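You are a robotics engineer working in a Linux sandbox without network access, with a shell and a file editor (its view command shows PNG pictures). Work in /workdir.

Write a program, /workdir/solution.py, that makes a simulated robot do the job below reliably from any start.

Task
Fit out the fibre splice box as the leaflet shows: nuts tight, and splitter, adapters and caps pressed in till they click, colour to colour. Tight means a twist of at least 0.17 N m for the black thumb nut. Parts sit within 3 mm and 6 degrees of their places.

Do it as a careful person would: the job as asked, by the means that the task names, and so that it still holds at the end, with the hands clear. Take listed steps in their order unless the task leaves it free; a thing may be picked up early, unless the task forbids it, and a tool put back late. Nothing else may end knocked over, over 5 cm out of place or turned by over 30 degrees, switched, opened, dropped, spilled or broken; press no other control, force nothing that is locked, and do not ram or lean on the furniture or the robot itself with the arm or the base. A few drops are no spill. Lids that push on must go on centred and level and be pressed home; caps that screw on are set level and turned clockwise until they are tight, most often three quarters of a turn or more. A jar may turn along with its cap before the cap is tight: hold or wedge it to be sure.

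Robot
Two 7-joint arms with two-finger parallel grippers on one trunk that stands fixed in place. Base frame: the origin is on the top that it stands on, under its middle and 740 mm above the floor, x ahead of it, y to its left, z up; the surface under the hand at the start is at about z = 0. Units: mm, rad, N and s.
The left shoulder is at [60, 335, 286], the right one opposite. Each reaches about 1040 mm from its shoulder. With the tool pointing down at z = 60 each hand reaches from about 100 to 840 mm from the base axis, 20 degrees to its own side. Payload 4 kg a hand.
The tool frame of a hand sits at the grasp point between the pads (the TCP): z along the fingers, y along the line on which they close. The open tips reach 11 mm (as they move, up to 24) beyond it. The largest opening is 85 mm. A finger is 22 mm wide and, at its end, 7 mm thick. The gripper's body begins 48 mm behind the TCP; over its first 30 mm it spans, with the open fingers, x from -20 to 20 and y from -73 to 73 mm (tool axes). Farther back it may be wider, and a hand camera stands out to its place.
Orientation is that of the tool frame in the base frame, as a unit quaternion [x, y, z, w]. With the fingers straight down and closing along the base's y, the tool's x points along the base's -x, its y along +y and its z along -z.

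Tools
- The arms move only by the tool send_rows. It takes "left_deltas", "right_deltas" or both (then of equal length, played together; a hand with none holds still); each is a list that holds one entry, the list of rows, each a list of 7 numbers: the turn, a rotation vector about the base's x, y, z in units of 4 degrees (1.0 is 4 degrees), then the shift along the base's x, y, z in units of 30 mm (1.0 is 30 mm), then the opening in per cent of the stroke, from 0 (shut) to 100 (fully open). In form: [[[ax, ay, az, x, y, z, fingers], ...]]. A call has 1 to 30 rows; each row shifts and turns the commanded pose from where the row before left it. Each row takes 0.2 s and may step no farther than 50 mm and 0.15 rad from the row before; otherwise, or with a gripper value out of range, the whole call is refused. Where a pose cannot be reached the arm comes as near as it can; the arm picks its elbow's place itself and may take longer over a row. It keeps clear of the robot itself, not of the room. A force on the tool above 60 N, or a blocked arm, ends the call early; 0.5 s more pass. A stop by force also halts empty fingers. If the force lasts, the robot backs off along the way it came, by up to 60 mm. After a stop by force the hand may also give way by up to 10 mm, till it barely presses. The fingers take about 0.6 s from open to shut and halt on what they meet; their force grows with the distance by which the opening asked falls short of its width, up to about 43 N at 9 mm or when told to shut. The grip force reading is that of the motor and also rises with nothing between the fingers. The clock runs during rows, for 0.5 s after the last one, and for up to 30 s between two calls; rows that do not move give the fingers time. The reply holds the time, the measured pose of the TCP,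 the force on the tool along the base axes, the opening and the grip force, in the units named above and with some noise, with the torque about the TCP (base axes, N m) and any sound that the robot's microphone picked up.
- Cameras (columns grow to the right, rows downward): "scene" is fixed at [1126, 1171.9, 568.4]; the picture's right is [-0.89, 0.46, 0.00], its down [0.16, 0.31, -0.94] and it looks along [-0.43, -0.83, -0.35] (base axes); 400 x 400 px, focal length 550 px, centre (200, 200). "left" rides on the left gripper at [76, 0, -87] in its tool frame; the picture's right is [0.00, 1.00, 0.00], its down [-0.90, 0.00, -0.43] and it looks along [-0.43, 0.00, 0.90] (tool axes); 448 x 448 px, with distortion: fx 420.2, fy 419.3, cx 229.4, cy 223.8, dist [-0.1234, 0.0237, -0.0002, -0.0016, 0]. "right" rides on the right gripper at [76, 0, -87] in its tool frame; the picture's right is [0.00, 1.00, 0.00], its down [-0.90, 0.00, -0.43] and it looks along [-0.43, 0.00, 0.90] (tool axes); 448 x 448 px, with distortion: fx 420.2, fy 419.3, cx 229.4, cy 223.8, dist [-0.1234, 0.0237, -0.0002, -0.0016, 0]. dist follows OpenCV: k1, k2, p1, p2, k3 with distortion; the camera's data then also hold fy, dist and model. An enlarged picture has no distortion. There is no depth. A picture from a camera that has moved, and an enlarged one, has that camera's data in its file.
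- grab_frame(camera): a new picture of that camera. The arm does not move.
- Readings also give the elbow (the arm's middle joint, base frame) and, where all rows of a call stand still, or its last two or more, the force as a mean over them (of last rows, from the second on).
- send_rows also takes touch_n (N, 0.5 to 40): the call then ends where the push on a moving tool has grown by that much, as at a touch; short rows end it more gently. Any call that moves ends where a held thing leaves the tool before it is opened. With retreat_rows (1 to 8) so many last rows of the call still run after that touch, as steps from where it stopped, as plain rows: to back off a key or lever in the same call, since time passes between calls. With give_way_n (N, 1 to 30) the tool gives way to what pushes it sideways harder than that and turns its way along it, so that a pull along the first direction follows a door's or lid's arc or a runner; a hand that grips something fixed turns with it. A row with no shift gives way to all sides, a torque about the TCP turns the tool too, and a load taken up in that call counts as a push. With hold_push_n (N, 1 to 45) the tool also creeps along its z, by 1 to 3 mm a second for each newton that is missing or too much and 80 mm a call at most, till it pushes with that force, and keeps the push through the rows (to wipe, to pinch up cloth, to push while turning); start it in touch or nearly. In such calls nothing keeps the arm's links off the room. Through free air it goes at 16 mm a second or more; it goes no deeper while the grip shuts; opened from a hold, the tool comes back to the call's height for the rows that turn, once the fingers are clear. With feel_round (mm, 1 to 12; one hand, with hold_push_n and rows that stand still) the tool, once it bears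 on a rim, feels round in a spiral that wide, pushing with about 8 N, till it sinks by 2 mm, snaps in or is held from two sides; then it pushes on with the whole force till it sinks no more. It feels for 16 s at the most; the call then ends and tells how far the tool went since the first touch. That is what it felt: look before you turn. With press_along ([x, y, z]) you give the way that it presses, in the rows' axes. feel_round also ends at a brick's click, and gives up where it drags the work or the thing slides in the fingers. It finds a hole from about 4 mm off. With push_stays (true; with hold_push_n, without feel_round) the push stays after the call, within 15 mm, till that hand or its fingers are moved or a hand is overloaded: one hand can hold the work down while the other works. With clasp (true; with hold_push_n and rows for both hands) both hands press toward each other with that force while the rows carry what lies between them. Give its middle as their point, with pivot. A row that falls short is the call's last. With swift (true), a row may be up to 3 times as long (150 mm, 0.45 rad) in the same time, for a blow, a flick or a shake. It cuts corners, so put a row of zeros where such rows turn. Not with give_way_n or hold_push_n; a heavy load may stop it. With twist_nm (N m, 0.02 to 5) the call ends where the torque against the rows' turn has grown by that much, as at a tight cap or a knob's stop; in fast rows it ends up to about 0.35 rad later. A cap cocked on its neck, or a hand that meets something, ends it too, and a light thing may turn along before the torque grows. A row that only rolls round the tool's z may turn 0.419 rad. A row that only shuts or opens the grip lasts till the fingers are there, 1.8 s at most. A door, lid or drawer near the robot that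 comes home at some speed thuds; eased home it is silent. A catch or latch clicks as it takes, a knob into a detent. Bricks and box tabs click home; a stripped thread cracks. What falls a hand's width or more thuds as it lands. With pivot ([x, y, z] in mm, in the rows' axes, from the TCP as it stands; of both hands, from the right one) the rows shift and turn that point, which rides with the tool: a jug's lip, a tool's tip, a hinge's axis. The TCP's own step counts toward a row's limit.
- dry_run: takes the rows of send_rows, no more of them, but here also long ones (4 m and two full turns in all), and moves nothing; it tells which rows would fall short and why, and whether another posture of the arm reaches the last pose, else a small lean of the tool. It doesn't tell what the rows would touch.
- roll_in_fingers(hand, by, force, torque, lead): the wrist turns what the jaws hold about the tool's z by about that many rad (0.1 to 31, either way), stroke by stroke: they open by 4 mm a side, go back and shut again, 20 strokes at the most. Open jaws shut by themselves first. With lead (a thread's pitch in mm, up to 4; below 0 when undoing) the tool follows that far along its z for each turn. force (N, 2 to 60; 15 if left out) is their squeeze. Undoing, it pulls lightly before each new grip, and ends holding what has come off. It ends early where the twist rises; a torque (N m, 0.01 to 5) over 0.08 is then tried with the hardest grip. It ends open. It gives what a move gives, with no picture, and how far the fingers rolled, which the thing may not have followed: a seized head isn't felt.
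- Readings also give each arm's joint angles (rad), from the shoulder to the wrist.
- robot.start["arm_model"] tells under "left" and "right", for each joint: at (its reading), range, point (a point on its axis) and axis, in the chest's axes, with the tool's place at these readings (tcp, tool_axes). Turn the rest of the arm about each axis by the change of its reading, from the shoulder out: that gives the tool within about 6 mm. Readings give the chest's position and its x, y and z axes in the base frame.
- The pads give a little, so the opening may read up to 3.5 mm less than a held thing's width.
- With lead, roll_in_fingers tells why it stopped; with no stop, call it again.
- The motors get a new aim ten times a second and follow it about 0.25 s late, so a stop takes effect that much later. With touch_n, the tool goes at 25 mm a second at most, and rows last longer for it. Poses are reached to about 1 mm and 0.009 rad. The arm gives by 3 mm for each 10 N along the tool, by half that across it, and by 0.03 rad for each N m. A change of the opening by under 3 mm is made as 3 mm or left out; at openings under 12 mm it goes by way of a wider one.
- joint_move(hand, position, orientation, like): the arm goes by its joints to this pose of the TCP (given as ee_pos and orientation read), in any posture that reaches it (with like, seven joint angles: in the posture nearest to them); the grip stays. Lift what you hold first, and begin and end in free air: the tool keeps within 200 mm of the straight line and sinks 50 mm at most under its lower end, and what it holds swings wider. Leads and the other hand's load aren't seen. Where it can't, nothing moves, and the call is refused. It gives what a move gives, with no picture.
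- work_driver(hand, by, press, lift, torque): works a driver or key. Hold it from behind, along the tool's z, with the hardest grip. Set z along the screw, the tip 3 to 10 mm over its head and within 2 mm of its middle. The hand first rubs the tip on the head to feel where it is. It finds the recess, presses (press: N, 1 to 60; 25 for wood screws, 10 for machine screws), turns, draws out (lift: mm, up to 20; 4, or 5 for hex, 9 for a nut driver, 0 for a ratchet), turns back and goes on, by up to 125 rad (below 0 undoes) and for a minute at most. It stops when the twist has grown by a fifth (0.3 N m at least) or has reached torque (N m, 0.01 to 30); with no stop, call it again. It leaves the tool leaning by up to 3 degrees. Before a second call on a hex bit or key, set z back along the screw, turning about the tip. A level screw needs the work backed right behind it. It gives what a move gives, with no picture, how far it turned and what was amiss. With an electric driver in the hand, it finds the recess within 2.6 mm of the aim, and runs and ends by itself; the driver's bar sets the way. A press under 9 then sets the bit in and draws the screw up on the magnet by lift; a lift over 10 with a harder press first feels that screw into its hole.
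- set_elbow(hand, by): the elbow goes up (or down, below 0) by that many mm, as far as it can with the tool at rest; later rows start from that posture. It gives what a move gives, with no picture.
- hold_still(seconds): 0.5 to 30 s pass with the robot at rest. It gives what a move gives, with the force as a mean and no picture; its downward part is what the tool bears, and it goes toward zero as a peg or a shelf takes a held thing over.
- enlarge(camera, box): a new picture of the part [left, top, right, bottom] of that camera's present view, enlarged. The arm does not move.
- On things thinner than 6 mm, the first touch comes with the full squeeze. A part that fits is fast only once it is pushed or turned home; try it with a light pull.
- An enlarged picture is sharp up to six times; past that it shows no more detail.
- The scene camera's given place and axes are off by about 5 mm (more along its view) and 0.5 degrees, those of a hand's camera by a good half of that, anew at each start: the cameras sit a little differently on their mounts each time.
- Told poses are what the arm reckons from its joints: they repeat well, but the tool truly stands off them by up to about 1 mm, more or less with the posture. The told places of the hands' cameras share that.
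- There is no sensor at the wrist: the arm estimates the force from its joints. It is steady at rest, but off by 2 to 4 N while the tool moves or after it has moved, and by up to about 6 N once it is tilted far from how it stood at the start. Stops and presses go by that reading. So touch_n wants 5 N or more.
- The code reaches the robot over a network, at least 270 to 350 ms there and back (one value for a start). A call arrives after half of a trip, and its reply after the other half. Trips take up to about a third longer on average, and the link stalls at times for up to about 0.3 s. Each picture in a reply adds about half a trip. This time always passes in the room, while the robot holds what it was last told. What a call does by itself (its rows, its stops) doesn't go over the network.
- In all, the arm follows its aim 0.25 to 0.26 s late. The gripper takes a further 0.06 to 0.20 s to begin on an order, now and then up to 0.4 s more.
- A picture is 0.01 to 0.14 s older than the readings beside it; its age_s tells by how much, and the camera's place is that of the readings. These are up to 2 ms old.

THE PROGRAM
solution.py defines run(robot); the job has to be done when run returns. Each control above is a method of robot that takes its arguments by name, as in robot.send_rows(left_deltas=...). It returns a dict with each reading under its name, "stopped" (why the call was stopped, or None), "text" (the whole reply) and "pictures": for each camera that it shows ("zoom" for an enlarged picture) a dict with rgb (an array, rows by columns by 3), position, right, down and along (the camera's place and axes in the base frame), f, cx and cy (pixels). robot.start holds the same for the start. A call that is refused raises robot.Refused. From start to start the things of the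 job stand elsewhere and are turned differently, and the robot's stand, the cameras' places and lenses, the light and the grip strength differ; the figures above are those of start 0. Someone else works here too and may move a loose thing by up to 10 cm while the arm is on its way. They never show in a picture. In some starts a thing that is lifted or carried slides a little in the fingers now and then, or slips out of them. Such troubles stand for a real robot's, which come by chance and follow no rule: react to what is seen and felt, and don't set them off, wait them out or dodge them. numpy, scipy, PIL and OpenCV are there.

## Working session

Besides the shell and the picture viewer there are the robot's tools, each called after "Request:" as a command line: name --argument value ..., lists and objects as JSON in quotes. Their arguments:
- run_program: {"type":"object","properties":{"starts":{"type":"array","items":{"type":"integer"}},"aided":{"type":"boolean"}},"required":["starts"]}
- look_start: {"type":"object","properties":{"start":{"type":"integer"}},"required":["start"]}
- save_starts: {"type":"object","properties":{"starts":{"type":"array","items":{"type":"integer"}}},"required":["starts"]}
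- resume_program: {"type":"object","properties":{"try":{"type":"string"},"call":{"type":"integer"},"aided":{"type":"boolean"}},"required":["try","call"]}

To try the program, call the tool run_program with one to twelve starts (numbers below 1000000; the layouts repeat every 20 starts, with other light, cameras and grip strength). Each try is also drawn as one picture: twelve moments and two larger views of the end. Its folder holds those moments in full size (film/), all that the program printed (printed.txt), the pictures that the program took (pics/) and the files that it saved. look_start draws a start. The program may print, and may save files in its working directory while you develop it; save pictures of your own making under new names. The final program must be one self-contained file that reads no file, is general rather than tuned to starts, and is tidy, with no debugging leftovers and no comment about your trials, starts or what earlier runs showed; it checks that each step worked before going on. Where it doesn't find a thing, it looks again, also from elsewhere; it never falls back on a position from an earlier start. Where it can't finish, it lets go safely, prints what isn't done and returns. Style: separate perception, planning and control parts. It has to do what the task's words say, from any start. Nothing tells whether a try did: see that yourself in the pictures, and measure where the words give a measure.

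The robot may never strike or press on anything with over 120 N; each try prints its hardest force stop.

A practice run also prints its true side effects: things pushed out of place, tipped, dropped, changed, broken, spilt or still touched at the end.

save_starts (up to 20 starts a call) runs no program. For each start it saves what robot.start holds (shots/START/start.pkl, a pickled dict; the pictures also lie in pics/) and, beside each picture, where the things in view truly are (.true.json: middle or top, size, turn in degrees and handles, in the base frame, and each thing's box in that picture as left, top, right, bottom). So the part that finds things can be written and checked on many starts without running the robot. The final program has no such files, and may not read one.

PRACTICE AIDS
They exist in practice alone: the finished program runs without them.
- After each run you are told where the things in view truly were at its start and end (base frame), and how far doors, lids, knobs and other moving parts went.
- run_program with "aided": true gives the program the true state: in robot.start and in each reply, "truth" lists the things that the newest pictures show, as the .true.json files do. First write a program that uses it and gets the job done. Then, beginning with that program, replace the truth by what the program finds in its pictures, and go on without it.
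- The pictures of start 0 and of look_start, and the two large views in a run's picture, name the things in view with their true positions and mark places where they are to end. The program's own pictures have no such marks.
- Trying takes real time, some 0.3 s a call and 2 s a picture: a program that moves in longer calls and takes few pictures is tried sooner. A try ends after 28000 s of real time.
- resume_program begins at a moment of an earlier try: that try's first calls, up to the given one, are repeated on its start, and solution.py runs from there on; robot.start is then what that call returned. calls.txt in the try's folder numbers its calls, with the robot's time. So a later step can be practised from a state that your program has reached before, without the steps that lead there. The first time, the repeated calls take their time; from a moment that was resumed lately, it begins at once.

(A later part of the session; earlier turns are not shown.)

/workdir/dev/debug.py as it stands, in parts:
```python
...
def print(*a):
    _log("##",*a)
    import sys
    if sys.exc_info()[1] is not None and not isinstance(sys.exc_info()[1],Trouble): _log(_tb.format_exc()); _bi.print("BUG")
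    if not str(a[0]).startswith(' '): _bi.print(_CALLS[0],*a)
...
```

Request:
run_program --starts '[13,82,60,64,68,69,70,72,74,75,78,85]' --aided true

```text
start 13: the program ran to its end; ended at 392 s after 228 calls; force stops 0; side effects: none; picture: runs/023_start13/film.png
truly, at the start (base frame, mm): splice box base middle [509.0, 73.0, 35.0], turned 90.0 degrees; cable grommet middle [294.0, 345.0, 13.0], turned -63.0 degrees; cable grommet middle [612.0, 365.0, 13.0], turned 162.0 degrees; slack fibre drum middle [660.0, 76.0, 13.0], turned 35.0 degrees; blue splice cassette middle [555.0, -201.0, 6.0], turned 85.0 degrees; orange splice cassette middle [460.0, -221.0, 6.0], turned 100.0 degrees; green splice cassette middle [645.0, -212.0, 6.0], turned 89.0 degrees; cassette cover middle [352.0, -150.0, 9.0], turned 83.0 degrees; blue bulkhead adapter middle [650.0, 165.0, 12.0], turned -46.0 degrees; blue sealing cap middle [292.0, 421.0, 9.0], turned -72.0 degrees; green bulkhead adapter middle [588.0, 429.0, 12.0], turned 59.0 degrees; green sealing cap middle [466.0, 380.0, 9.0], turned 173.0 degrees; red bulkhead adapter middle [403.0, 361.0, 12.0], turned 36.0 degrees; red sealing cap middle [503.0, 337.0, 9.0], turned 14.0 degrees; yellow bulkhead adapter middle [370.0, 3.0, 12.0], turned 160.0 degrees; yellow sealing cap middle [569.0, 364.0, 9.0], turned -68.0 degrees
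truly, at the end (base frame, mm): splice box base middle [509.0, 73.0, 35.0], turned 90.0 degrees; cable grommet middle [294.0, 345.0, 13.0], turned -63.0 degrees; cable grommet middle [612.0, 365.0, 13.0], turned 162.0 degrees; slack fibre drum middle [660.0, 76.0, 13.0], turned 35.0 degrees; blue splice cassette middle [456.0, 74.0, 26.0], turned 89.0 degrees; orange splice cassette middle [492.0, 23.0, 35.0], turned 79.0 degrees; green splice cassette middle [645.0, -212.0, 6.0], turned 89.0 degrees; cassette cover middle [352.0, -150.0, 9.0], turned 83.0 degrees; blue bulkhead adapter middle [650.0, 165.0, 12.0], turned -46.0 degrees; blue sealing cap middle [292.0, 421.0, 9.0], turned -72.0 degrees; green bulkhead adapter middle [588.0, 429.0, 12.0], turned 59.0 degrees; green sealing cap middle [466.0, 380.0, 9.0], turned 173.0 degrees; red bulkhead adapter middle [403.0, 361.0, 12.0], turned 36.0 degrees; red sealing cap middle [503.0, 337.0, 9.0], turned 14.0 degrees; yellow bulkhead adapter middle [370.0, 3.0, 12.0], turned 160.0 degrees; yellow sealing cap middle [569.0, 364.0, 9.0], turned -68.0 degrees
115 Trying again: the orange cassette left the fingers.
149 Trying again: the orange cassette is not where it was.
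190 Trying again: the orange cassette cannot be taken hold of.
224 Trying again: the orange cassette cannot be taken hold of.
224 SKIP orange cassette
228 Not done: green cassette, cover, thumb nut, thumb nut, drum, splitter, grommet, grommet, blue adapter, green adapter, red adapter, yellow adapter, blue cap, green cap, red cap, yellow cap

start 82: the program ran to its end; ended at 2120 s after 1078 calls; force stops 0; side effects: sb green adapter on the floor; picture: runs/023_start82/film.png
truly, at the start (base frame, mm): splice box base middle [403.0, -78.0, 35.0], turned 45.0 degrees; cable grommet middle [563.0, 141.0, 13.0], turned -137.0 degrees; cable grommet middle [487.0, 174.0, 13.0], turned -153.0 degrees; slack fibre drum middle [440.0, -276.0, 13.0], turned 100.0 degrees; blue splice cassette middle [265.0, -302.0, 6.0], turned 43.0 degrees; orange splice cassette middle [180.0, -244.0, 6.0], turned 46.0 degrees; green splice cassette middle [339.0, -368.0, 6.0], turned 48.0 degrees; cassette cover middle [13.0, -138.0, 9.0], turned 47.0 degrees; blue bulkhead adapter middle [334.0, 68.0, 12.0], turned -33.0 degrees; blue sealing cap middle [611.0, -81.0, 9.0], turned 153.0 degrees; green bulkhead adapter middle [580.0, -127.0, 12.0], turned 179.0 degrees; green sealing cap middle [290.0, 13.0, 9.0], turned 161.0 degrees; red bulkhead adapter middle [215.0, -28.0, 12.0], turned -157.0 degrees; red sealing cap middle [423.0, 154.0, 9.0], turned 100.0 degrees; yellow bulkhead adapter middle [498.0, -187.0, 12.0], turned 160.0 degrees; yellow sealing cap middle [645.0, 280.0, 9.0], turned -65.0 degrees
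truly, at the end (base frame, mm): splice box base middle [402.0, -77.0, 35.0], turned 45.0 degrees; cable grommet middle [507.0, 0.0, 19.0], turned -135.0 degrees; cable grommet middle [327.0, -182.0, 19.0], turned -135.0 degrees; slack fibre drum middle [397.0, -189.0, 39.0], turned 40.0 degrees; blue splice cassette middle [366.0, -40.0, 26.0], turned 45.0 degrees; orange splice cassette middle [366.0, -41.0, 38.0], turned -135.0 degrees; green splice cassette middle [366.0, -39.0, 50.0], turned 45.0 degrees; cassette cover middle [366.0, -40.0, 65.0], turned 45.0 degrees; blue bulkhead adapter middle [359.0, -146.0, 18.0], turned -164.0 degrees; blue sealing cap middle [611.0, -81.0, 9.0], turned 153.0 degrees; red bulkhead adapter middle [465.0, -105.0, 32.0], turned -147.0 degrees; red sealing cap middle [465.0, -105.0, 47.0], turned -131.0 degrees; yellow bulkhead adapter middle [499.0, -71.0, 32.0], turned -77.0 degrees; yellow sealing cap middle [499.0, -72.0, 47.0], turned -50.0 degrees; splitter module middle [439.0, -57.0, 16.0], turned 45.0 degrees; black thumb nut middle [320.0, -86.0, 67.0], turned 115.0 degrees
256 Trying again: the thumb nut left the fingers.
319 Trying again: the drum left the fingers.
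340 Trying again: the drum is not where it was.
381 Trying again: the drum is not where it was.
397 Trying again: the drum is not where it was.
397 SKIP drum
488 Trying again: the grommet left the fingers.
566 Trying again: the blue adapter left the fingers.
582 Trying again: the blue adapter cannot be taken hold of.
634 Trying again: the blue adapter cannot be taken hold of.
652 Trying again: the blue adapter cannot be taken hold of.
652 SKIP blue adapter
672 Trying again: the green adapter left the fingers.
717 Trying again: the green adapter was not found.
760 Trying again: the green adapter was not found.
794 Trying again: the green adapter was not found.
794 SKIP green adapter
861 Trying again: the yellow adapter left the fingers.
924 Trying again: the red cap left the fingers.
1078 The splice box is fitted out.

start 60: the program ran to its end; ended at 2035 s after 1101 calls; force stops 0; side effects: sb yellow adapter on the floor; picture: runs/023_start60/film.png
truly, at the start (base frame, mm): splice box base middle [490.0, -20.0, 35.0], turned 90.0 degrees; cable grommet middle [373.0, 197.0, 13.0], turned 169.0 degrees; cable grommet middle [431.0, 420.0, 13.0], turned 7.0 degrees; slack fibre drum middle [653.0, -170.0, 13.0], turned -154.0 degrees; blue splice cassette middle [517.0, -301.0, 6.0], turned 111.0 degrees; orange splice cassette middle [343.0, -122.0, 6.0], turned 99.0 degrees; green splice cassette middle [626.0, -324.0, 6.0], turned 85.0 degrees; cassette cover middle [360.0, -374.0, 9.0], turned -25.0 degrees; blue bulkhead adapter middle [622.0, 415.0, 12.0], turned 14.0 degrees; blue sealing cap middle [506.0, 360.0, 9.0], turned -39.0 degrees; green bulkhead adapter middle [686.0, 60.0, 12.0], turned 21.0 degrees; green sealing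 cap middle [433.0, 307.0, 9.0], turned -123.0 degrees; red bulkhead adapter middle [628.0, 73.0, 12.0], turned -105.0 degrees; red sealing cap middle [630.0, -44.0, 9.0], turned -126.0 degrees; yellow bulkhead adapter middle [336.0, 95.0, 12.0], turned -22.0 degrees; yellow sealing cap middle [600.0, 240.0, 9.0], turned 81.0 degrees
truly, at the end (base frame, mm): splice box base middle [490.0, -20.0, 35.0], turned 90.0 degrees; cable grommet middle [510.0, -148.0, 19.0], turned 90.0 degrees; cable grommet middle [510.0, 108.0, 19.0], turned 90.0 degrees; slack fibre drum middle [502.0, -80.0, 19.0], turned 159.0 degrees; blue splice cassette middle [438.0, -20.0, 26.0], turned 90.0 degrees; orange splice cassette middle [438.0, -21.0, 38.0], turned 90.0 degrees; green splice cassette middle [438.0, -19.0, 50.0], turned 90.0 degrees; cassette cover middle [438.0, -20.0, 65.0], turned 90.0 degrees; blue bulkhead adapter middle [554.0, -92.0, 32.0], turned -149.0 degrees; blue sealing cap middle [554.0, -92.0, 47.0], turned -17.0 degrees; green bulkhead adapter middle [554.0, -44.0, 32.0], turned -147.0 degrees; green sealing cap middle [554.0, -44.0, 47.0], turned -113.0 degrees; red bulkhead adapter middle [554.0, 4.0, 32.0], turned -148.0 degrees; red sealing cap middle [554.0, 4.0, 47.0], turned 29.0 degrees; yellow bulkhead adapter middle [1148.0, 242.0, -728.0], turned -147.0 degrees; yellow sealing cap middle [600.0, 240.0, 9.0], turned 81.0 degrees
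187 Trying again: the thumb nut left the fingers.
256 Trying again: the thumb nut left the fingers.
369 Trying again: the splitter left the fingers.
414 Trying again: the splitter was not found.
464 Trying again: the splitter is not where it was.
504 Trying again: the splitter was not found.
504 SKIP splitter
525 Trying again: the grommet left the fingers.
584 Trying again: the grommet left the fingers.
797 Trying again: the yellow adapter left the fingers.
860 Trying again: the yellow adapter is not where it was.
905 Trying again: the yellow adapter was not found.
948 Trying again: the yellow adapter was not found.
948 SKIP yellow adapter
1033 Trying again: the red cap left the fingers.
1101 The splice box is fitted out.

start 64: the program ran to its end; ended at 462 s after 276 calls; force stops 0; side effects: none; picture: runs/023_start64/film.png
truly, at the start (base frame, mm): splice box base middle [512.0, -18.0, 35.0], turned 91.0 degrees; cable grommet middle [600.0, 281.0, 13.0], turned -8.0 degrees; cable grommet middle [426.0, 354.0, 13.0], turned -17.0 degrees; slack fibre drum middle [329.0, -23.0, 13.0], turned 55.0 degrees; blue splice cassette middle [543.0, -273.0, 6.0], turned 83.0 degrees; orange splice cassette middle [438.0, -270.0, 6.0], turned 100.0 degrees; green splice cassette middle [636.0, -265.0, 6.0], turned 93.0 degrees; cassette cover middle [256.0, -309.0, 9.0], turned -177.0 degrees; blue bulkhead adapter middle [689.0, 321.0, 12.0], turned 116.0 degrees; blue sealing cap middle [666.0, 424.0, 9.0], turned 162.0 degrees; green bulkhead adapter middle [453.0, 298.0, 12.0], turned 110.0 degrees; green sealing cap middle [424.0, 418.0, 9.0], turned 7.0 degrees; red bulkhead adapter middle [531.0, 345.0, 12.0], turned -160.0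 degrees; red sealing cap middle [450.0, 232.0, 9.0], turned 102.0 degrees; yellow bulkhead adapter middle [591.0, 349.0, 12.0], turned -2.0 degrees; yellow sealing cap middle [531.0, 151.0, 9.0], turned 66.0 degrees
truly, at the end (base frame, mm): splice box base middle [512.0, -18.0, 35.0], turned 91.0 degrees; cable grommet middle [600.0, 281.0, 13.0], turned -8.0 degrees; cable grommet middle [426.0, 354.0, 13.0], turned -17.0 degrees; slack fibre drum middle [329.0, -23.0, 13.0], turned 55.0 degrees; blue splice cassette middle [460.0, -18.0, 26.0], turned 91.0 degrees; orange splice cassette middle [460.0, -18.0, 38.0], turned 91.0 degrees; green splice cassette middle [461.0, -18.0, 50.0], turned 91.0 degrees; cassette cover middle [391.0, -61.0, 19.0], turned 91.0 degrees; blue bulkhead adapter middle [689.0, 321.0, 12.0], turned 116.0 degrees; blue sealing cap middle [666.0, 424.0, 9.0], turned 162.0 degrees; green bulkhead adapter middle [453.0, 298.0, 12.0], turned 110.0 degrees; green sealing cap middle [424.0, 418.0, 9.0], turned 7.0 degrees; red bulkhead adapter middle [531.0, 345.0, 12.0], turned -160.0 degrees; red sealing cap middle [450.0, 232.0, 9.0], turned 102.0 degrees; yellow bulkhead adapter middle [591.0, 349.0, 12.0], turned -2.0 degrees; yellow sealing cap middle [531.0, 151.0, 9.0], turned 66.0 degrees
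161 Trying again: the cover left the fingers.
189 Trying again: the cover did not come between the fingers.
236 Trying again: the cover did not come between the fingers.
270 Trying again: the cover did not come between the fingers.
270 SKIP cover
276 Not done: thumb nut, thumb nut, drum, splitter, grommet, grommet, blue adapter, green adapter, red adapter, yellow adapter, blue cap, green cap, red cap, yellow cap

start 68: the program ran to its end; ended at 2423 s after 1251 calls; force stops 0; side effects: none; picture: runs/023_start68/film.png
truly, at the start (base frame, mm): splice box base middle [469.0, -39.0, 35.0], turned 88.0 degrees; cable grommet middle [666.0, 56.0, 13.0], turned -140.0 degrees; cable grommet middle [408.0, 235.0, 13.0], turned -157.0 degrees; slack fibre drum middle [620.0, -43.0, 13.0], turned 55.0 degrees; blue splice cassette middle [538.0, -281.0, 6.0], turned 85.0 degrees; orange splice cassette middle [459.0, -275.0, 6.0], turned 90.0 degrees; green splice cassette middle [636.0, -269.0, 6.0], turned -89.0 degrees; cassette cover middle [235.0, -307.0, 9.0], turned -141.0 degrees; blue bulkhead adapter middle [473.0, 140.0, 12.0], turned -22.0 degrees; blue sealing cap middle [600.0, 52.0, 9.0], turned 78.0 degrees; green bulkhead adapter middle [314.0, 294.0, 12.0], turned -168.0 degrees; green sealing cap middle [405.0, 122.0, 9.0], turned -80.0 degrees; red bulkhead adapter middle [323.0, 79.0, 12.0], turned 9.0 degrees; red sealing cap middle [575.0, 227.0, 9.0], turned 164.0 degrees; yellow bulkhead adapter middle [568.0, 318.0, 12.0], turned -167.0 degrees; yellow sealing cap middle [412.0, 356.0, 9.0], turned 134.0 degrees
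truly, at the end (base frame, mm): splice box base middle [468.0, -39.0, 35.0], turned 87.0 degrees; cable grommet middle [482.0, -167.0, 19.0], turned -93.0 degrees; cable grommet middle [495.0, 88.0, 19.0], turned 88.0 degrees; slack fibre drum middle [477.0, -100.0, 19.0], turned -99.0 degrees; blue splice cassette middle [416.0, -35.0, 26.0], turned -93.0 degrees; orange splice cassette middle [417.0, -36.0, 38.0], turned 87.0 degrees; green splice cassette middle [416.0, -36.0, 50.0], turned -93.0 degrees; cassette cover middle [417.0, -36.0, 65.0], turned -93.0 degrees; blue bulkhead adapter middle [529.0, -114.0, 32.0], turned -153.0 degrees; blue sealing cap middle [529.0, -114.0, 47.0], turned 64.0 degrees; green bulkhead adapter middle [531.0, -66.0, 32.0], turned 11.0 degrees; green sealing cap middle [531.0, -66.0, 47.0], turned -38.0 degrees; red bulkhead adapter middle [533.0, -18.0, 32.0], turned -133.0 degrees; red sealing cap middle [533.0, -18.0, 47.0], turned -172.0 degrees; yellow bulkhead adapter middle [536.0, 30.0, 32.0], turned -106.0 degrees; yellow sealing cap middle [536.0, 30.0, 47.0], turned 133.0 degrees
79 Trying again: the blue cassette left the fingers.
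137 Trying again: the orange cassette left the fingers.
205 Trying again: the orange cassette left the fingers.
362 Trying again: the thumb nut left the fingers.
390 Trying again: the thumb nut has slid in the fingers.
485 Trying again: the drum left the fingers.
559 Trying again: the splitter left the fingers.
582 Trying again: the splitter is not where it was.
624 Trying again: the splitter is not where it was.
642 Trying again: the splitter is not where it was.
642 SKIP splitter
687 Trying again: the grommet left the fingers.
859 Trying again: the green adapter left the fingers.
940 Trying again: the red adapter left the fingers.
966 Trying again: the red adapter left the fingers.
1062 Trying again: the yellow adapter left the fingers.
1251 The splice box is fitted out.

start 69: the program ran to its end; ended at 2227 s after 1303 calls; force stops 0; side effects: none; picture: runs/023_start69/film.png
truly, at the start (base frame, mm): splice box base middle [410.0, 42.0, 35.0], turned -95.0 degrees; cable grommet middle [643.0, 358.0, 13.0], turned 125.0 degrees; cable grommet middle [501.0, 305.0, 13.0], turned -145.0 degrees; slack fibre drum middle [557.0, -92.0, 13.0], turned -6.0 degrees; blue splice cassette middle [541.0, -222.0, 6.0], turned -98.0 degrees; orange splice cassette middle [447.0, -232.0, 6.0], turned 99.0 degrees; green splice cassette middle [632.0, -233.0, 6.0], turned 91.0 degrees; cassette cover middle [353.0, -251.0, 9.0], turned -82.0 degrees; blue bulkhead adapter middle [528.0, 462.0, 12.0], turned 80.0 degrees; blue sealing cap middle [540.0, 376.0, 9.0], turned -66.0 degrees; green bulkhead adapter middle [567.0, 44.0, 12.0], turned 143.0 degrees; green sealing cap middle [350.0, 364.0, 9.0], turned 100.0 degrees; red bulkhead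 adapter middle [336.0, 258.0, 12.0], turned 20.0 degrees; red sealing cap middle [674.0, 208.0, 9.0], turned 28.0 degrees; yellow bulkhead adapter middle [403.0, 342.0, 12.0], turned -149.0 degrees; yellow sealing cap middle [394.0, 424.0, 9.0], turned 103.0 degrees
truly, at the end (base frame, mm): splice box base middle [410.0, 42.0, 35.0], turned -95.0 degrees; cable grommet middle [379.0, -83.0, 19.0], turned 85.0 degrees; cable grommet middle [402.0, 172.0, 19.0], turned -95.0 degrees; slack fibre drum middle [418.0, -59.0, 27.0], turned -45.0 degrees; blue splice cassette middle [462.0, 38.0, 26.0], turned -95.0 degrees; orange splice cassette middle [461.0, 39.0, 38.0], turned 85.0 degrees; green splice cassette middle [462.0, 39.0, 50.0], turned 85.0 degrees; cassette cover middle [462.0, 39.0, 65.0], turned -95.0 degrees; blue bulkhead adapter middle [353.0, 120.0, 32.0], turned 98.0 degrees; blue sealing cap middle [353.0, 120.0, 47.0], turned -35.0 degrees; green bulkhead adapter middle [348.0, 72.0, 32.0], turned 54.0 degrees; green sealing cap middle [348.0, 72.0, 47.0], turned -176.0 degrees; red bulkhead adapter middle [344.0, 24.0, 32.0], turned -34.0 degrees; red sealing cap middle [344.0, 24.0, 47.0], turned -65.0 degrees; yellow bulkhead adapter middle [340.0, -24.0, 32.0], turned -81.0 degrees; yellow sealing cap middle [340.0, -24.0, 47.0], turned 90.0 degrees
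104 Trying again: the orange cassette has slid in the fingers.
138 Trying again: the orange cassette left the fingers.
239 Trying again: the cover left the fingers.
343 Trying again: the thumb nut left the fingers.
370 Trying again: the thumb nut is not where it was.
426 Trying again: the thumb nut was not found.
457 Trying again: the thumb nut was not found.
457 SKIP thumb nut
478 Trying again: the drum left the fingers.
535 Trying again: the drum was not found.
566 Trying again: the drum was not found.
609 Trying again: the drum was not found.
609 SKIP drum
742 Trying again: the blue adapter left the fingers.
846 Trying again: the green adapter left the fingers.
939 Trying again: the red adapter left the fingers.
1020 Trying again: the yellow adapter left the fingers.
1125 Trying again: the green cap left the fingers.
1227 Trying again: the red cap left the fingers.
1303 The splice box is fitted out.

start 70: the program ran to its end; ended at 2135 s after 1127 calls; force stops 0; side effects: none; picture: runs/023_start70/film.png
truly, at the start (base frame, mm): splice box base middle [554.0, -3.0, 35.0], turned 83.0 degrees; cable grommet middle [370.0, 231.0, 13.0], turned 89.0 degrees; cable grommet middle [198.0, 236.0, 13.0], turned -40.0 degrees; slack fibre drum middle [376.0, -129.0, 13.0], turned 41.0 degrees; blue splice cassette middle [551.0, -251.0, 6.0], turned 91.0 degrees; orange splice cassette middle [408.0, -234.0, 6.0], turned -17.0 degrees; green splice cassette middle [626.0, -274.0, 6.0], turned 89.0 degrees; cassette cover middle [414.0, -366.0, 9.0], turned -157.0 degrees; blue bulkhead adapter middle [253.0, 381.0, 12.0], turned 129.0 degrees; blue sealing cap middle [656.0, 325.0, 9.0], turned 1.0 degrees; green bulkhead adapter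 middle [583.0, 254.0, 12.0], turned 155.0 degrees; green sealing cap middle [336.0, 118.0, 9.0], turned 124.0 degrees; red bulkhead adapter middle [655.0, 258.0, 12.0], turned -110.0 degrees; red sealing cap middle [603.0, 343.0, 9.0], turned -14.0 degrees; yellow bulkhead adapter middle [582.0, 406.0, 12.0], turned 142.0 degrees; yellow sealing cap middle [460.0, 255.0, 9.0], turned 130.0 degrees
truly, at the end (base frame, mm): splice box base middle [554.0, -4.0, 35.0], turned 83.0 degrees; cable grommet middle [559.0, -133.0, 19.0], turned 83.0 degrees; cable grommet middle [588.0, 121.0, 19.0], turned 84.0 degrees; slack fibre drum middle [558.0, -64.0, 19.0], turned -36.0 degrees; blue splice cassette middle [502.0, 3.0, 26.0], turned 83.0 degrees; orange splice cassette middle [501.0, 3.0, 38.0], turned 83.0 degrees; green splice cassette middle [502.0, 2.0, 50.0], turned 84.0 degrees; cassette cover middle [502.0, 2.0, 65.0], turned -96.0 degrees; blue sealing cap middle [609.0, -83.0, 47.0], turned 33.0 degrees; green bulkhead adapter middle [614.0, -35.0, 32.0], turned 128.0 degrees; red bulkhead adapter middle [620.0, 13.0, 32.0], turned -141.0 degrees; red sealing cap middle [620.0, 13.0, 47.0], turned -22.0 degrees; yellow bulkhead adapter middle [625.0, 60.0, 32.0], turned 166.0 degrees; yellow sealing cap middle [626.0, 60.0, 47.0], turned 126.0 degrees; splitter module middle [570.0, 35.0, 16.0], turned 83.0 degrees; black thumb nut middle [495.0, -61.0, 67.0], turned 178.0 degrees
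107 Trying again: the orange cassette has slid in the fingers.
168 Trying again: the green cassette left the fingers.
202 Trying again: the green cassette did not come between the fingers.
431 Trying again: the splitter left the fingers.
545 Trying again: the blue adapter did not come between the fingers.
573 Trying again: the blue adapter left the fingers.
628 Trying again: the blue adapter left the fingers.
704 Trying again: the green adapter left the fingers.
830 Trying again: the yellow adapter left the fingers.
944 Trying again: the green cap left the fingers.
965 Trying again: the green cap cannot be taken hold of.
1005 Trying again: the green cap cannot be taken hold of.
1023 Trying again: the green cap cannot be taken hold of.
1023 SKIP green cap
1045 Trying again: the red cap left the fingers.
1127 The splice box is fitted out.

start 72: the program ran to its end; ended at 468 s after 280 calls; force stops 0; side effects: none; picture: runs/023_start72/film.png
truly, at the start (base frame, mm): splice box base middle [484.0, -84.0, 35.0], turned 90.0 degrees; cable grommet middle [459.0, 273.0, 13.0], turned 100.0 degrees; cable grommet middle [566.0, 368.0, 13.0], turned -43.0 degrees; slack fibre drum middle [644.0, 25.0, 13.0], turned 28.0 degrees; blue splice cassette middle [556.0, -355.0, 6.0], turned 92.0 degrees; orange splice cassette middle [434.0, -369.0, 6.0], turned 96.0 degrees; green splice cassette middle [646.0, -302.0, 6.0], turned 88.0 degrees; cassette cover middle [254.0, -292.0, 9.0], turned -86.0 degrees; blue bulkhead adapter middle [568.0, 277.0, 12.0], turned -115.0 degrees; blue sealing cap middle [334.0, -148.0, 9.0], turned -28.0 degrees; green bulkhead adapter middle [293.0, 246.0, 12.0], turned -119.0 degrees; green sealing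 cap middle [361.0, 193.0, 9.0], turned -157.0 degrees; red bulkhead adapter middle [336.0, -3.0, 12.0], turned 32.0 degrees; red sealing cap middle [657.0, 191.0, 9.0], turned 30.0 degrees; yellow bulkhead adapter middle [636.0, -48.0, 12.0], turned -65.0 degrees; yellow sealing cap middle [597.0, 165.0, 9.0], turned 36.0 degrees
truly, at the end (base frame, mm): splice box base middle [484.0, -84.0, 35.0], turned 90.0 degrees; cable grommet middle [459.0, 273.0, 13.0], turned 100.0 degrees; cable grommet middle [566.0, 368.0, 13.0], turned -43.0 degrees; slack fibre drum middle [644.0, 25.0, 13.0], turned 28.0 degrees; blue splice cassette middle [433.0, -84.0, 26.0], turned 90.0 degrees; orange splice cassette middle [433.0, -84.0, 38.0], turned 90.0 degrees; green splice cassette middle [433.0, -84.0, 50.0], turned 90.0 degrees; cassette cover middle [363.0, -136.0, 19.0], turned -90.0 degrees; blue bulkhead adapter middle [568.0, 277.0, 12.0], turned -115.0 degrees; blue sealing cap middle [322.0, -149.0, 9.0], turned -24.0 degrees; green bulkhead adapter middle [293.0, 246.0, 12.0], turned -119.0 degrees; green sealing cap middle [361.0, 193.0, 9.0], turned -157.0 degrees; red bulkhead adapter middle [336.0, -3.0, 12.0], turned 32.0 degrees; red sealing cap middle [657.0, 191.0, 9.0], turned 30.0 degrees; yellow bulkhead adapter middle [636.0, -48.0, 12.0], turned -65.0 degrees; yellow sealing cap middle [597.0, 165.0, 9.0], turned 36.0 degrees
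172 Trying again: the cover left the fingers.
197 Trying again: the cover is not where it was.
249 Trying again: the cover did not come between the fingers.
274 Trying again: the cover did not come between the fingers.
274 SKIP cover
280 Not done: thumb nut, thumb nut, drum, splitter, grommet, grommet, blue adapter, green adapter, red adapter, yellow adapter, blue cap, green cap, red cap, yellow cap

start 74: the program ran to its end; ended at 2306 s after 1207 calls; force stops 0; side effects: none; picture: runs/023_start74/film.png
truly, at the start (base frame, mm): splice box base middle [489.0, -42.0, 35.0], turned 96.0 degrees; cable grommet middle [291.0, 177.0, 13.0], turned 169.0 degrees; cable grommet middle [416.0, 279.0, 13.0], turned -140.0 degrees; slack fibre drum middle [650.0, -6.0, 13.0], turned -131.0 degrees; blue splice cassette middle [547.0, -275.0, 6.0], turned 90.0 degrees; orange splice cassette middle [426.0, -296.0, 6.0], turned 95.0 degrees; green splice cassette middle [629.0, -317.0, 6.0], turned 85.0 degrees; cassette cover middle [268.0, -322.0, 9.0], turned 3.0 degrees; blue bulkhead adapter middle [339.0, 106.0, 12.0], turned -45.0 degrees; blue sealing cap middle [516.0, 371.0, 9.0], turned -101.0 degrees; green bulkhead adapter middle [650.0, 127.0, 12.0], turned 29.0 degrees; green sealing cap middle [324.0, 312.0, 9.0], turned 20.0 degrees; red bulkhead adapter middle [399.0, 334.0, 12.0], turned 139.0 degrees; red sealing cap middle [580.0, 126.0, 9.0], turned 72.0 degrees; yellow bulkhead adapter middle [311.0, -76.0, 12.0], turned -101.0 degrees; yellow sealing cap middle [357.0, 182.0, 9.0], turned -121.0 degrees
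truly, at the end (base frame, mm): splice box base middle [489.0, -42.0, 35.0], turned 96.0 degrees; cable grommet middle [498.0, 12.0, 23.0], turned -109.0 degrees; cable grommet middle [522.0, -167.0, 19.0], turned -84.0 degrees; slack fibre drum middle [507.0, -100.0, 19.0], turned -174.0 degrees; blue splice cassette middle [438.0, -46.0, 26.0], turned 96.0 degrees; orange splice cassette middle [437.0, -46.0, 38.0], turned 96.0 degrees; green splice cassette middle [438.0, -46.0, 50.0], turned 96.0 degrees; cassette cover middle [437.0, -47.0, 65.0], turned 96.0 degrees; blue bulkhead adapter middle [560.0, -107.0, 32.0], turned 142.0 degrees; blue sealing cap middle [560.0, -107.0, 47.0], turned 162.0 degrees; green bulkhead adapter middle [555.0, -59.0, 32.0], turned 146.0 degrees; green sealing cap middle [555.0, -59.0, 47.0], turned 12.0 degrees; red bulkhead adapter middle [551.0, -12.0, 32.0], turned -122.0 degrees; red sealing cap middle [551.0, -12.0, 47.0], turned -2.0 degrees; yellow bulkhead adapter middle [546.0, 36.0, 32.0], turned 100.0 degrees; yellow sealing cap middle [546.0, 36.0, 47.0], turned -114.0 degrees
108 Trying again: the orange cassette left the fingers.
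136 Trying again: the orange cassette has slid in the fingers.
297 Trying again: the thumb nut left the fingers.
439 Trying again: the splitter left the fingers.
467 Trying again: the splitter did not come between the fingers.
521 Trying again: the splitter cannot be taken hold of.
561 Trying again: the splitter left the fingers.
561 SKIP splitter
581 Trying again: the grommet left the fingers.
666 Trying again: the grommet was not found.
709 Trying again: the grommet was not found.
740 Trying again: the grommet was not found.
783 Trying again: the grommet was not found.
783 SKIP grommet
846 Trying again: the green adapter left the fingers.
968 Trying again: the yellow adapter left the fingers.
1042 Trying again: the blue cap left the fingers.
1207 The splice box is fitted out.

start 75: the program ran to its end; ended at 2311 s after 1351 calls; force stops 0; side effects: none; picture: runs/023_start75/film.png
truly, at the start (base frame, mm): splice box base middle [480.0, 12.0, 35.0], turned 88.0 degrees; cable grommet middle [559.0, 466.0, 13.0], turned 69.0 degrees; cable grommet middle [304.0, 184.0, 13.0], turned -43.0 degrees; slack fibre drum middle [644.0, 93.0, 13.0], turned 146.0 degrees; blue splice cassette middle [557.0, -254.0, 6.0], turned 94.0 degrees; orange splice cassette middle [447.0, -272.0, 6.0], turned 78.0 degrees; green splice cassette middle [645.0, -233.0, 6.0], turned 81.0 degrees; cassette cover middle [287.0, -269.0, 9.0], turned -17.0 degrees; blue bulkhead adapter middle [325.0, -9.0, 12.0], turned -171.0 degrees; blue sealing cap middle [352.0, 163.0, 9.0], turned -110.0 degrees; green bulkhead adapter middle [559.0, 295.0, 12.0], turned -3.0 degrees; green sealing cap middle [677.0, 266.0, 9.0], turned -175.0 degrees; red bulkhead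 adapter middle [341.0, 451.0, 12.0], turned -174.0 degrees; red sealing cap middle [376.0, 333.0, 9.0], turned 52.0 degrees; yellow bulkhead adapter middle [670.0, 25.0, 12.0], turned 50.0 degrees; yellow sealing cap middle [494.0, 332.0, 9.0], turned 41.0 degrees
truly, at the end (base frame, mm): splice box base middle [480.0, 12.0, 35.0], turned 88.0 degrees; cable grommet middle [505.0, 139.0, 19.0], turned 87.0 degrees; cable grommet middle [490.0, -96.0, 14.0], turned 3.0 degrees; slack fibre drum middle [490.0, -49.0, 19.0], turned 72.0 degrees; blue splice cassette middle [429.0, 15.0, 26.0], turned 87.0 degrees; orange splice cassette middle [428.0, 15.0, 38.0], turned 87.0 degrees; green splice cassette middle [429.0, 15.0, 50.0], turned 88.0 degrees; cassette cover middle [429.0, 14.0, 65.0], turned 88.0 degrees; blue bulkhead adapter middle [541.0, -63.0, 32.0], turned 26.0 degrees; blue sealing cap middle [541.0, -63.0, 47.0], turned -131.0 degrees; green bulkhead adapter middle [560.0, 117.0, 23.0], turned 15.0 degrees; green sealing cap middle [677.0, 266.0, 9.0], turned -175.0 degrees; red bulkhead adapter middle [545.0, 33.0, 32.0], turned -139.0 degrees; red sealing cap middle [545.0, 33.0, 47.0], turned -115.0 degrees; yellow bulkhead adapter middle [548.0, 81.0, 32.0], turned 42.0 degrees; yellow sealing cap middle [462.0, 156.0, 10.0], turned 69.0 degrees
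83 Trying again: the blue cassette left the fingers.
226 Trying again: the thumb nut left the fingers.
251 Trying again: the thumb nut is not where it was.
289 Trying again: the thumb nut is not where it was.
309 Trying again: the thumb nut is not where it was.
309 SKIP thumb nut
318 Trying again: the thumb nut is not where it was.
370 Trying again: the drum left the fingers.
479 Trying again: the splitter left the fingers.
528 Trying again: the splitter has slid in the fingers.
576 Trying again: the splitter cannot be taken hold of.
608 Trying again: the splitter was not found.
608 SKIP splitter
627 Trying again: the grommet left the fingers.
648 Trying again: the grommet cannot be taken hold of.
700 Trying again: the grommet cannot be taken hold of.
718 Trying again: the grommet cannot be taken hold of.
718 SKIP grommet
727 Trying again: the grommet cannot be taken hold of.
776 Trying again: the blue adapter left the fingers.
847 Trying again: the green adapter is not where it was.
891 Trying again: the green adapter left the fingers.
929 Trying again: the green adapter cannot be taken hold of.
938 Trying again: the green adapter cannot be taken hold of.
938 SKIP green adapter
1002 Trying again: the yellow adapter left the fingers.
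1109 Trying again: the red cap left the fingers.
1178 Trying again: the red cap does not go in.
1273 Trying again: the yellow cap left the fingers.
1294 Trying again: the yellow cap cannot be taken hold of.
1325 Trying again: the yellow cap cannot be taken hold of.
1343 Trying again: the yellow cap cannot be taken hold of.
1343 SKIP yellow cap
1351 The splice box is fitted out.

start 78: the program ran to its end; ended at 2424 s after 1290 calls; force stops 0; side effects: none; picture: runs/023_start78/film.png
truly, at the start (base frame, mm): splice box base middle [477.0, -83.0, 35.0], turned 82.0 degrees; cable grommet middle [359.0, 349.0, 13.0], turned 29.0 degrees; cable grommet middle [547.0, 238.0, 13.0], turned -37.0 degrees; slack fibre drum middle [670.0, -200.0, 13.0], turned -95.0 degrees; blue splice cassette middle [541.0, -331.0, 6.0], turned 92.0 degrees; orange splice cassette middle [441.0, -356.0, 6.0], turned 96.0 degrees; green splice cassette middle [622.0, -348.0, 6.0], turned 91.0 degrees; cassette cover middle [234.0, -343.0, 9.0], turned -171.0 degrees; blue bulkhead adapter middle [326.0, 94.0, 12.0], turned -163.0 degrees; blue sealing cap middle [337.0, 247.0, 9.0], turned -75.0 degrees; green bulkhead adapter middle [629.0, -56.0, 12.0], turned 23.0 degrees; green sealing cap middle [593.0, 271.0, 9.0], turned -153.0 degrees; red bulkhead adapter middle [318.0, -68.0, 12.0], turned -24.0 degrees; red sealing cap middle [330.0, 171.0, 9.0], turned 131.0 degrees; yellow bulkhead adapter middle [657.0, -126.0, 12.0], turned -44.0 degrees; yellow sealing cap middle [614.0, 182.0, 9.0], turned -3.0 degrees
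truly, at the end (base frame, mm): splice box base middle [477.0, -83.0, 35.0], turned 82.0 degrees; cable grommet middle [515.0, 40.0, 19.0], turned 82.0 degrees; cable grommet middle [499.0, -184.0, 18.0], turned 17.0 degrees; slack fibre drum middle [481.0, -145.0, 19.0], turned -18.0 degrees; blue splice cassette middle [426.0, -75.0, 26.0], turned 82.0 degrees; orange splice cassette middle [426.0, -75.0, 38.0], turned 82.0 degrees; green splice cassette middle [426.0, -75.0, 50.0], turned 82.0 degrees; cassette cover middle [426.0, -76.0, 65.0], turned -98.0 degrees; blue bulkhead adapter middle [531.0, -163.0, 32.0], turned -76.0 degrees; blue sealing cap middle [531.0, -163.0, 47.0], turned -77.0 degrees; green bulkhead adapter middle [537.0, -116.0, 32.0], turned 88.0 degrees; green sealing cap middle [561.0, 9.0, 16.0], turned 175.0 degrees; red bulkhead adapter middle [544.0, -68.0, 32.0], turned 89.0 degrees; red sealing cap middle [544.0, -68.0, 47.0], turned 97.0 degrees; yellow bulkhead adapter middle [551.0, -21.0, 32.0], turned 12.0 degrees; yellow sealing cap middle [551.0, -21.0, 47.0], turned 16.0 degrees
133 Trying again: the green cassette has slid in the fingers.
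157 Trying again: the green cassette did not come between the fingers.
198 Trying again: the green cassette left the fingers.
317 Trying again: the thumb nut left the fingers.
343 Trying again: the thumb nut is not where it was.
540 Trying again: the grommet left the fingers.
561 Trying again: the grommet cannot be taken hold of.
599 Trying again: the grommet cannot be taken hold of.
617 Trying again: the grommet cannot be taken hold of.
617 SKIP grommet
626 Trying again: the grommet cannot be taken hold of.
696 Trying again: the blue adapter left the fingers.
778 Trying again: the green adapter left the fingers.
854 Trying again: the red adapter left the fingers.
947 Trying again: the yellow adapter left the fingers.
1061 Trying again: the green cap left the fingers.
1088 Trying again: the green cap cannot be taken hold of.
1140 Trying again: the green cap cannot be taken hold of.
1158 Trying again: the green cap cannot be taken hold of.
1158 SKIP green cap
1221 Trying again: the yellow cap left the fingers.
1290 The splice box is fitted out.

start 85: the program ran to its end; ended at 585 s after 328 calls; force stops 0; side effects: none; picture: runs/023_start85/film.png
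truly, at the start (base frame, mm): splice box base middle [505.0, 59.0, 35.0], turned 90.0 degrees; cable grommet middle [362.0, 415.0, 13.0], turned 57.0 degrees; cable grommet middle [461.0, 385.0, 13.0], turned -9.0 degrees; slack fibre drum middle [650.0, 128.0, 13.0], turned -98.0 degrees; blue splice cassette middle [548.0, -209.0, 6.0], turned 86.0 degrees; orange splice cassette middle [428.0, -162.0, 6.0], turned 88.0 degrees; green splice cassette middle [643.0, -210.0, 6.0], turned 76.0 degrees; cassette cover middle [352.0, -74.0, 9.0], turned -91.0 degrees; blue bulkhead adapter middle [329.0, 215.0, 12.0], turned -55.0 degrees; blue sealing cap middle [385.0, 371.0, 9.0], turned 35.0 degrees; green bulkhead adapter middle [435.0, 519.0, 12.0], turned -134.0 degrees; green sealing cap middle [436.0, 468.0, 9.0], turned -138.0 degrees; red bulkhead adapter middle [260.0, 282.0, 12.0], turned 61.0 degrees; red sealing cap middle [672.0, 277.0, 9.0], turned -19.0 degrees; yellow bulkhead adapter middle [553.0, 310.0, 12.0], turned -162.0 degrees; yellow sealing cap middle [643.0, 0.0, 9.0], turned 64.0 degrees
truly, at the end (base frame, mm): splice box base middle [505.0, 59.0, 35.0], turned 90.0 degrees; cable grommet middle [362.0, 415.0, 13.0], turned 57.0 degrees; cable grommet middle [461.0, 385.0, 13.0], turned -9.0 degrees; slack fibre drum middle [650.0, 128.0, 13.0], turned -98.0 degrees; blue splice cassette middle [453.0, 58.0, 26.0], turned -90.0 degrees; orange splice cassette middle [453.0, 60.0, 38.0], turned 90.0 degrees; green splice cassette middle [453.0, 60.0, 50.0], turned -89.0 degrees; cassette cover middle [458.0, -67.0, 46.0], turned -98.0 degrees; blue bulkhead adapter middle [329.0, 215.0, 12.0], turned -55.0 degrees; blue sealing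 cap middle [385.0, 371.0, 9.0], turned 35.0 degrees; green bulkhead adapter middle [435.0, 519.0, 12.0], turned -134.0 degrees; green sealing cap middle [436.0, 468.0, 9.0], turned -138.0 degrees; red bulkhead adapter middle [260.0, 282.0, 12.0], turned 61.0 degrees; red sealing cap middle [672.0, 277.0, 9.0], turned -19.0 degrees; yellow bulkhead adapter middle [553.0, 310.0, 12.0], turned -162.0 degrees; yellow sealing cap middle [643.0, 0.0, 9.0], turned 64.0 degrees
83 Trying again: the blue cassette left the fingers.
167 Trying again: the green cassette did not come between the fingers.
222 Trying again: the cover left the fingers.
268 Trying again: the cover is not where it was.
307 Trying again: the cover is not where it was.
324 Trying again: the cover is not where it was.
324 SKIP cover
328 Not done: thumb nut, thumb nut, drum, splitter, grommet, grommet, blue adapter, green adapter, red adapter, yellow adapter, blue cap, green cap, red cap, yellow cap
```

```bash
cd /workdir/dev; for r in ../runs/023*; do echo "== $r"; grep -E "^## (DROP|SKIP|Trying|  DONE)|joint_move|BUG|Traceback" $r/log.txt | python3 -c "
import sys,re
cur=None
for l in sys.stdin:
    l=l.strip()
    if 'joint_move' in l or 'Traceback' in l: print('   ',l[:250])
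    elif 'DROP' in l:
        m=re.match(r'## DROP (.*?) \((.*?) y.*box \[(.*)\]',l); cur=[m[1],m[3]]; n=0
    elif cur and 'Trying' in l: n+=1
    elif cur and ('DONE' in l or 'SKIP' in l):
        x,y,z=map(float,cur[1].split()); print('   ',cur[0],(x,y,z),'BOX' if abs(x)<135 and abs(y)<100 else 'table',n,'SKIP' if 'SKIP' in l else 'ok'); cur=None
"; done
```

```text
== ../runs/023_start13
    6 18s l joint_move {'position': [469.6, 479.4, 400.6], 'orientation': [0.865, -0.501, 0.002, 0.0], 'like': [-1.0485926535897931, 0.426, -1.078592653589793, 1.234, 0.374, 1.684, 1.107]} [469.3, 478.9, 400.1] F [0.0, -0.2, -1.0] gap 85.1 0.1 Q [-0.941,
    orange cassette (-41.0, 49.0, 108.0) BOX 4 SKIP
== ../runs/023_start60
    thumb nut (244.0, -27.0, 70.0) table 1 ok
    splitter (-19.0, -4.0, 107.0) BOX 4 SKIP
    grommet (94.0, -6.0, 97.0) BOX 1 ok
    grommet (375.0, 39.0, 76.0) table 1 ok
    yellow adapter (123.0, -54.0, 95.0) BOX 4 SKIP
    red cap (18.0, -73.0, 100.0) BOX 1 ok
== ../runs/023_start64
    cover (-11.0, 60.0, 95.0) BOX 4 SKIP
== ../runs/023_start68
    orange cassette (-39.0, 40.0, 109.0) BOX 2 ok
    thumb nut (116.0, 36.0, 97.0) BOX 2 ok
    drum (-49.0, -35.0, 106.0) BOX 1 ok
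    splitter (54.0, -12.0, 107.0) BOX 4 SKIP
    grommet (205.0, 31.0, 86.0) table 1 ok
    green adapter (5.0, -57.0, 94.0) BOX 1 ok
    red adapter (-69.0, 68.0, 117.0) BOX 2 ok
    yellow adapter (322.0, -14.0, 105.0) table 1 ok
== ../runs/023_start69
    orange cassette (277.0, 95.0, 109.0) table 1 ok
    cover (27.0, 56.0, 97.0) BOX 1 ok
    thumb nut (-17.0, 50.0, 105.0) BOX 4 SKIP
    drum (32.0, 16.0, 114.0) BOX 4 SKIP
    blue adapter (-100.0, 85.0, 100.0) BOX 1 ok
    green adapter (-56.0, 172.0, 82.0) table 1 ok
    red adapter (270.0, 106.0, 102.0) table 1 ok
    yellow adapter (-252.0, 22.0, 75.0) table 1 ok
    green cap (-116.0, -72.0, 92.0) BOX 1 ok
    red cap (-39.0, -38.0, 106.0) BOX 1 ok
== ../runs/023_start70
    green cassette (-80.0, 5.0, 94.0) BOX 2 ok
    splitter (35.0, 70.0, 108.0) BOX 1 ok
    blue adapter (84.0, 207.0, 99.0) table 1 ok
    green adapter (280.0, 34.0, 107.0) table 1 ok
    yellow adapter (291.0, 35.0, 106.0) table 1 ok
    green cap (-75.0, -43.0, 106.0) BOX 4 SKIP
    red cap (269.0, -23.0, 73.0) table 1 ok
== ../runs/023_start72
    cover (-41.0, 88.0, 89.0) BOX 4 SKIP
== ../runs/023_start74
    orange cassette (-94.0, 44.0, 109.0) BOX 2 ok
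    thumb nut (76.0, 45.0, 103.0) BOX 1 ok
    splitter (111.0, -23.0, 107.0) BOX 4 SKIP
    grommet (37.0, -21.0, 108.0) BOX 1 ok
    green adapter (254.0, -76.0, 92.0) table 1 ok
    yellow adapter (141.0, 89.0, 114.0) table 1 ok
    blue cap (-45.0, -64.0, 103.0) BOX 1 ok
== ../runs/023_start75
    blue cassette (-60.0, 20.0, 97.0) BOX 1 ok
    thumb nut (-52.0, 46.0, 104.0) BOX 4 SKIP
    drum (4.0, -77.0, 94.0) BOX 1 ok
    splitter (82.0, -20.0, 107.0) BOX 4 SKIP
    grommet (-100.0, -18.0, 108.0) BOX 4 SKIP
    blue adapter (313.0, -41.0, 121.0) table 1 ok
    green adapter (50.0, -71.0, 95.0) BOX 3 SKIP
    yellow adapter (236.0, -105.0, 99.0) table 1 ok
    red cap (59.0, -42.0, 101.0) BOX 2 ok
    yellow cap (98.0, -58.0, 102.0) BOX 4 SKIP
== ../runs/023_start78
    thumb nut (78.0, 53.0, 104.0) BOX 2 ok
    grommet (-100.0, -20.0, 105.0) BOX 4 SKIP
    blue adapter (-148.0, -57.0, 98.0) table 1 ok
    green adapter (2.0, -119.0, 73.0) table 1 ok
    red adapter (113.0, 118.0, 82.0) table 1 ok
    yellow adapter (-62.0, -37.0, 98.0) BOX 1 ok
    green cap (84.0, -64.0, 94.0) BOX 4 SKIP
    yellow cap (217.0, -88.0, 76.0) table 1 ok
== ../runs/023_start82
    6 18s r joint_move {'position': [469.3, -479.5, 400.3], 'orientation': [0.867, 0.499, 0.0, -0.001], 'like': [-1.0205926535897931, 0.408, -1.013592653589793, 1.232, 0.344, 1.679, 1.131]} [469.2, -479.5, 399.8] F [0.4, 0.2, -0.9] gap 85.2 0.1 Q [-0.922
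    thumb nut (297.0, -45.0, 61.0) table 1 ok
    drum (-76.0, -60.0, 100.0) BOX 4 SKIP
    grommet (198.0, 10.0, 88.0) table 1 ok
    blue adapter (-105.0, -22.0, 119.0) BOX 4 SKIP
    green adapter (191.0, -121.0, 86.0) table 4 SKIP
    yellow adapter (246.0, -90.0, 101.0) table 1 ok
    red cap (54.0, -36.0, 106.0) BOX 1 ok
== ../runs/023_start85
    blue cassette (-27.0, 50.0, 109.0) BOX 1 ok
    cover (-82.0, 46.0, 96.0) BOX 4 SKIP
```

```bash
cd /workdir/dev && for r in ../runs/017* ../runs/019* ../runs/02[013]*; do python3 - $r <<'EOF'
import sys,re,numpy as np
L=[l for l in open(sys.argv[1]+'/log.txt')]
last=None; prev=[]; 
for i,l in enumerate(L):
    m=re.match(r'(\d+) (\d+)s ([lr]) (\d+) .*?\[([-\d., ]+)\] F .*gap ([\d.]+) ([\d.]+)',l)
    if m: prev.append((int(m[1]),int(m[2]),m[3],eval(m[5]),float(m[6]),float(m[7]),m[4],re.findall(r'row (\d+)',l)))
    if 'left the fingers' in l and 'Trying' in l and not any('DROP' in x for x in L[max(0,i-8):i]):
        h=prev[-1][2]; own=[p for p in prev if p[2]==h]; k=len(own)-2
        while k>0 and own[k-1][5]>15 and own[k-1][4]>5: k-=1
        print(sys.argv[1][8:],l[21:-19],'call',own[-1][0],'rows',own[-1][6],own[-1][7],'calls since grip',len(own)-1-k,'dt',own[-1][1]-own[k][1],'moved',np.round(np.subtract(own[-1][3],own[k][3])),'at',own[-1][3])
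EOF
done
```

```text
019_start26 green cassette call 224 rows 4 ['4'] calls since grip 1 dt 3 moved [ 0. -0. 55.] at (652.1, -308.8, 78.0)
019_start27 splitter call 284 rows 4 ['4'] calls since grip 1 dt 3 moved [-0.  0. 55.] at (636.6, -130.8, 81.4)
019_start27 splitter call 347 rows 3 ['3'] calls since grip 18 dt 49 moved [123. 507. -74.] at (549.9, 279.7, 47.8)
019_start36 cover call 192 rows 4 ['4'] calls since grip 1 dt 2 moved [-0.  1. 56.] at (490.1, -259.4, 84.5)
019_start37 splitter call 299 rows 30 ['16'] calls since grip 2 dt 7 moved [17. -5. 72.] at (526.6, 300.7, 98.5)
019_start39 blue cassette call 522 rows 4 ['4'] calls since grip 1 dt 3 moved [ 1. -1. 55.] at (491.0, 220.5, 77.1)
019_start39 blue cassette call 707 rows 4 ['4'] calls since grip 1 dt 2 moved [-0. -0. 55.] at (489.9, 220.1, 77.2)
020_start56 thumb nut call 192 rows 12 ['7'] calls since grip 2 dt 5 moved [ -16. -234.   98.] at (441.8, 39.8, 124.9)
020_start56 grommet call 373 rows 2 ['2'] calls since grip 10 dt 25 moved [ 173. -325.   23.] at (494.2, -148.0, 65.8)
020_start58 green adapter call 562 rows 11 ['6'] calls since grip 8 dt 69 moved [ 1.  5. 11.] at (447.2, -295.4, 39.9)
020_start59 blue adapter call 436 rows 4 ['4'] calls since grip 1 dt 2 moved [ 1. -0. 55.] at (274.2, 3.5, 83.4)
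020_start59 blue adapter call 465 rows 20 ['19'] calls since grip 2 dt 8 moved [ 218. -262.   90.] at (490.7, -256.3, 118.0)
021_start61 green adapter call 454 rows 10 ['10'] calls since grip 2 dt 6 moved [ 81. -61.  89.] at (490.4, 297.1, 116.6)
021_start62 blue cassette call 81 rows 30 ['11'] calls since grip 2 dt 7 moved [146.  18.  87.] at (413.8, -281.6, 110.7)
021_start65 blue adapter call 396 rows 26 ['9'] calls since grip 2 dt 6 moved [-1.  9. 67.] at (331.6, 219.7, 94.3)
021_start66 thumb nut call 186 rows 30 ['15'] calls since grip 2 dt 8 moved [110. -43.  98.] at (463.1, 213.3, 125.4)
021_start99 red adapter call 520 rows 23 ['8'] calls since grip 1 dt 10 moved [-22. -98.  -2.] at (508.6, 79.3, 129.1)
021_start99 red cap call 708 rows 21 ['4'] calls since grip 2 dt 4 moved [-26. -42.  64.] at (570.2, 68.3, 90.5)
021_start99 red cap call 1148 rows 26 ['6'] calls since grip 2 dt 5 moved [ -5. -68.  63.] at (485.8, 151.3, 91.1)
023_start60 thumb nut call 187 rows 6 ['3'] calls since grip 2 dt 4 moved [ 0. -1. 88.] at (342.7, 150.1, 115.6)
023_start68 blue cassette call 79 rows 4 ['4'] calls since grip 1 dt 2 moved [ 0. -0. 54.] at (538.4, -281.0, 76.6)
023_start68 orange cassette call 205 rows 30 ['10'] calls since grip 1 dt 13 moved [-17.  52. -11.] at (483.3, -213.7, 170.7)
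023_start68 red adapter call 966 rows 30 ['27'] calls since grip 2 dt 9 moved [ 139. -268.  102.] at (462.3, -282.1, 130.2)
023_start70 blue adapter call 573 rows 30 ['13'] calls since grip 2 dt 7 moved [  26. -161.   71.] at (335.2, 269.6, 99.8)
023_start74 splitter call 561 rows 30 ['4'] calls since grip 3 dt 23 moved [  56. -337.   88.] at (581.1, -278.8, 119.7)
023_start78 green cassette call 198 rows 27 ['5'] calls since grip 2 dt 6 moved [29. 42. 74.] at (433.0, -334.9, 95.7)
```

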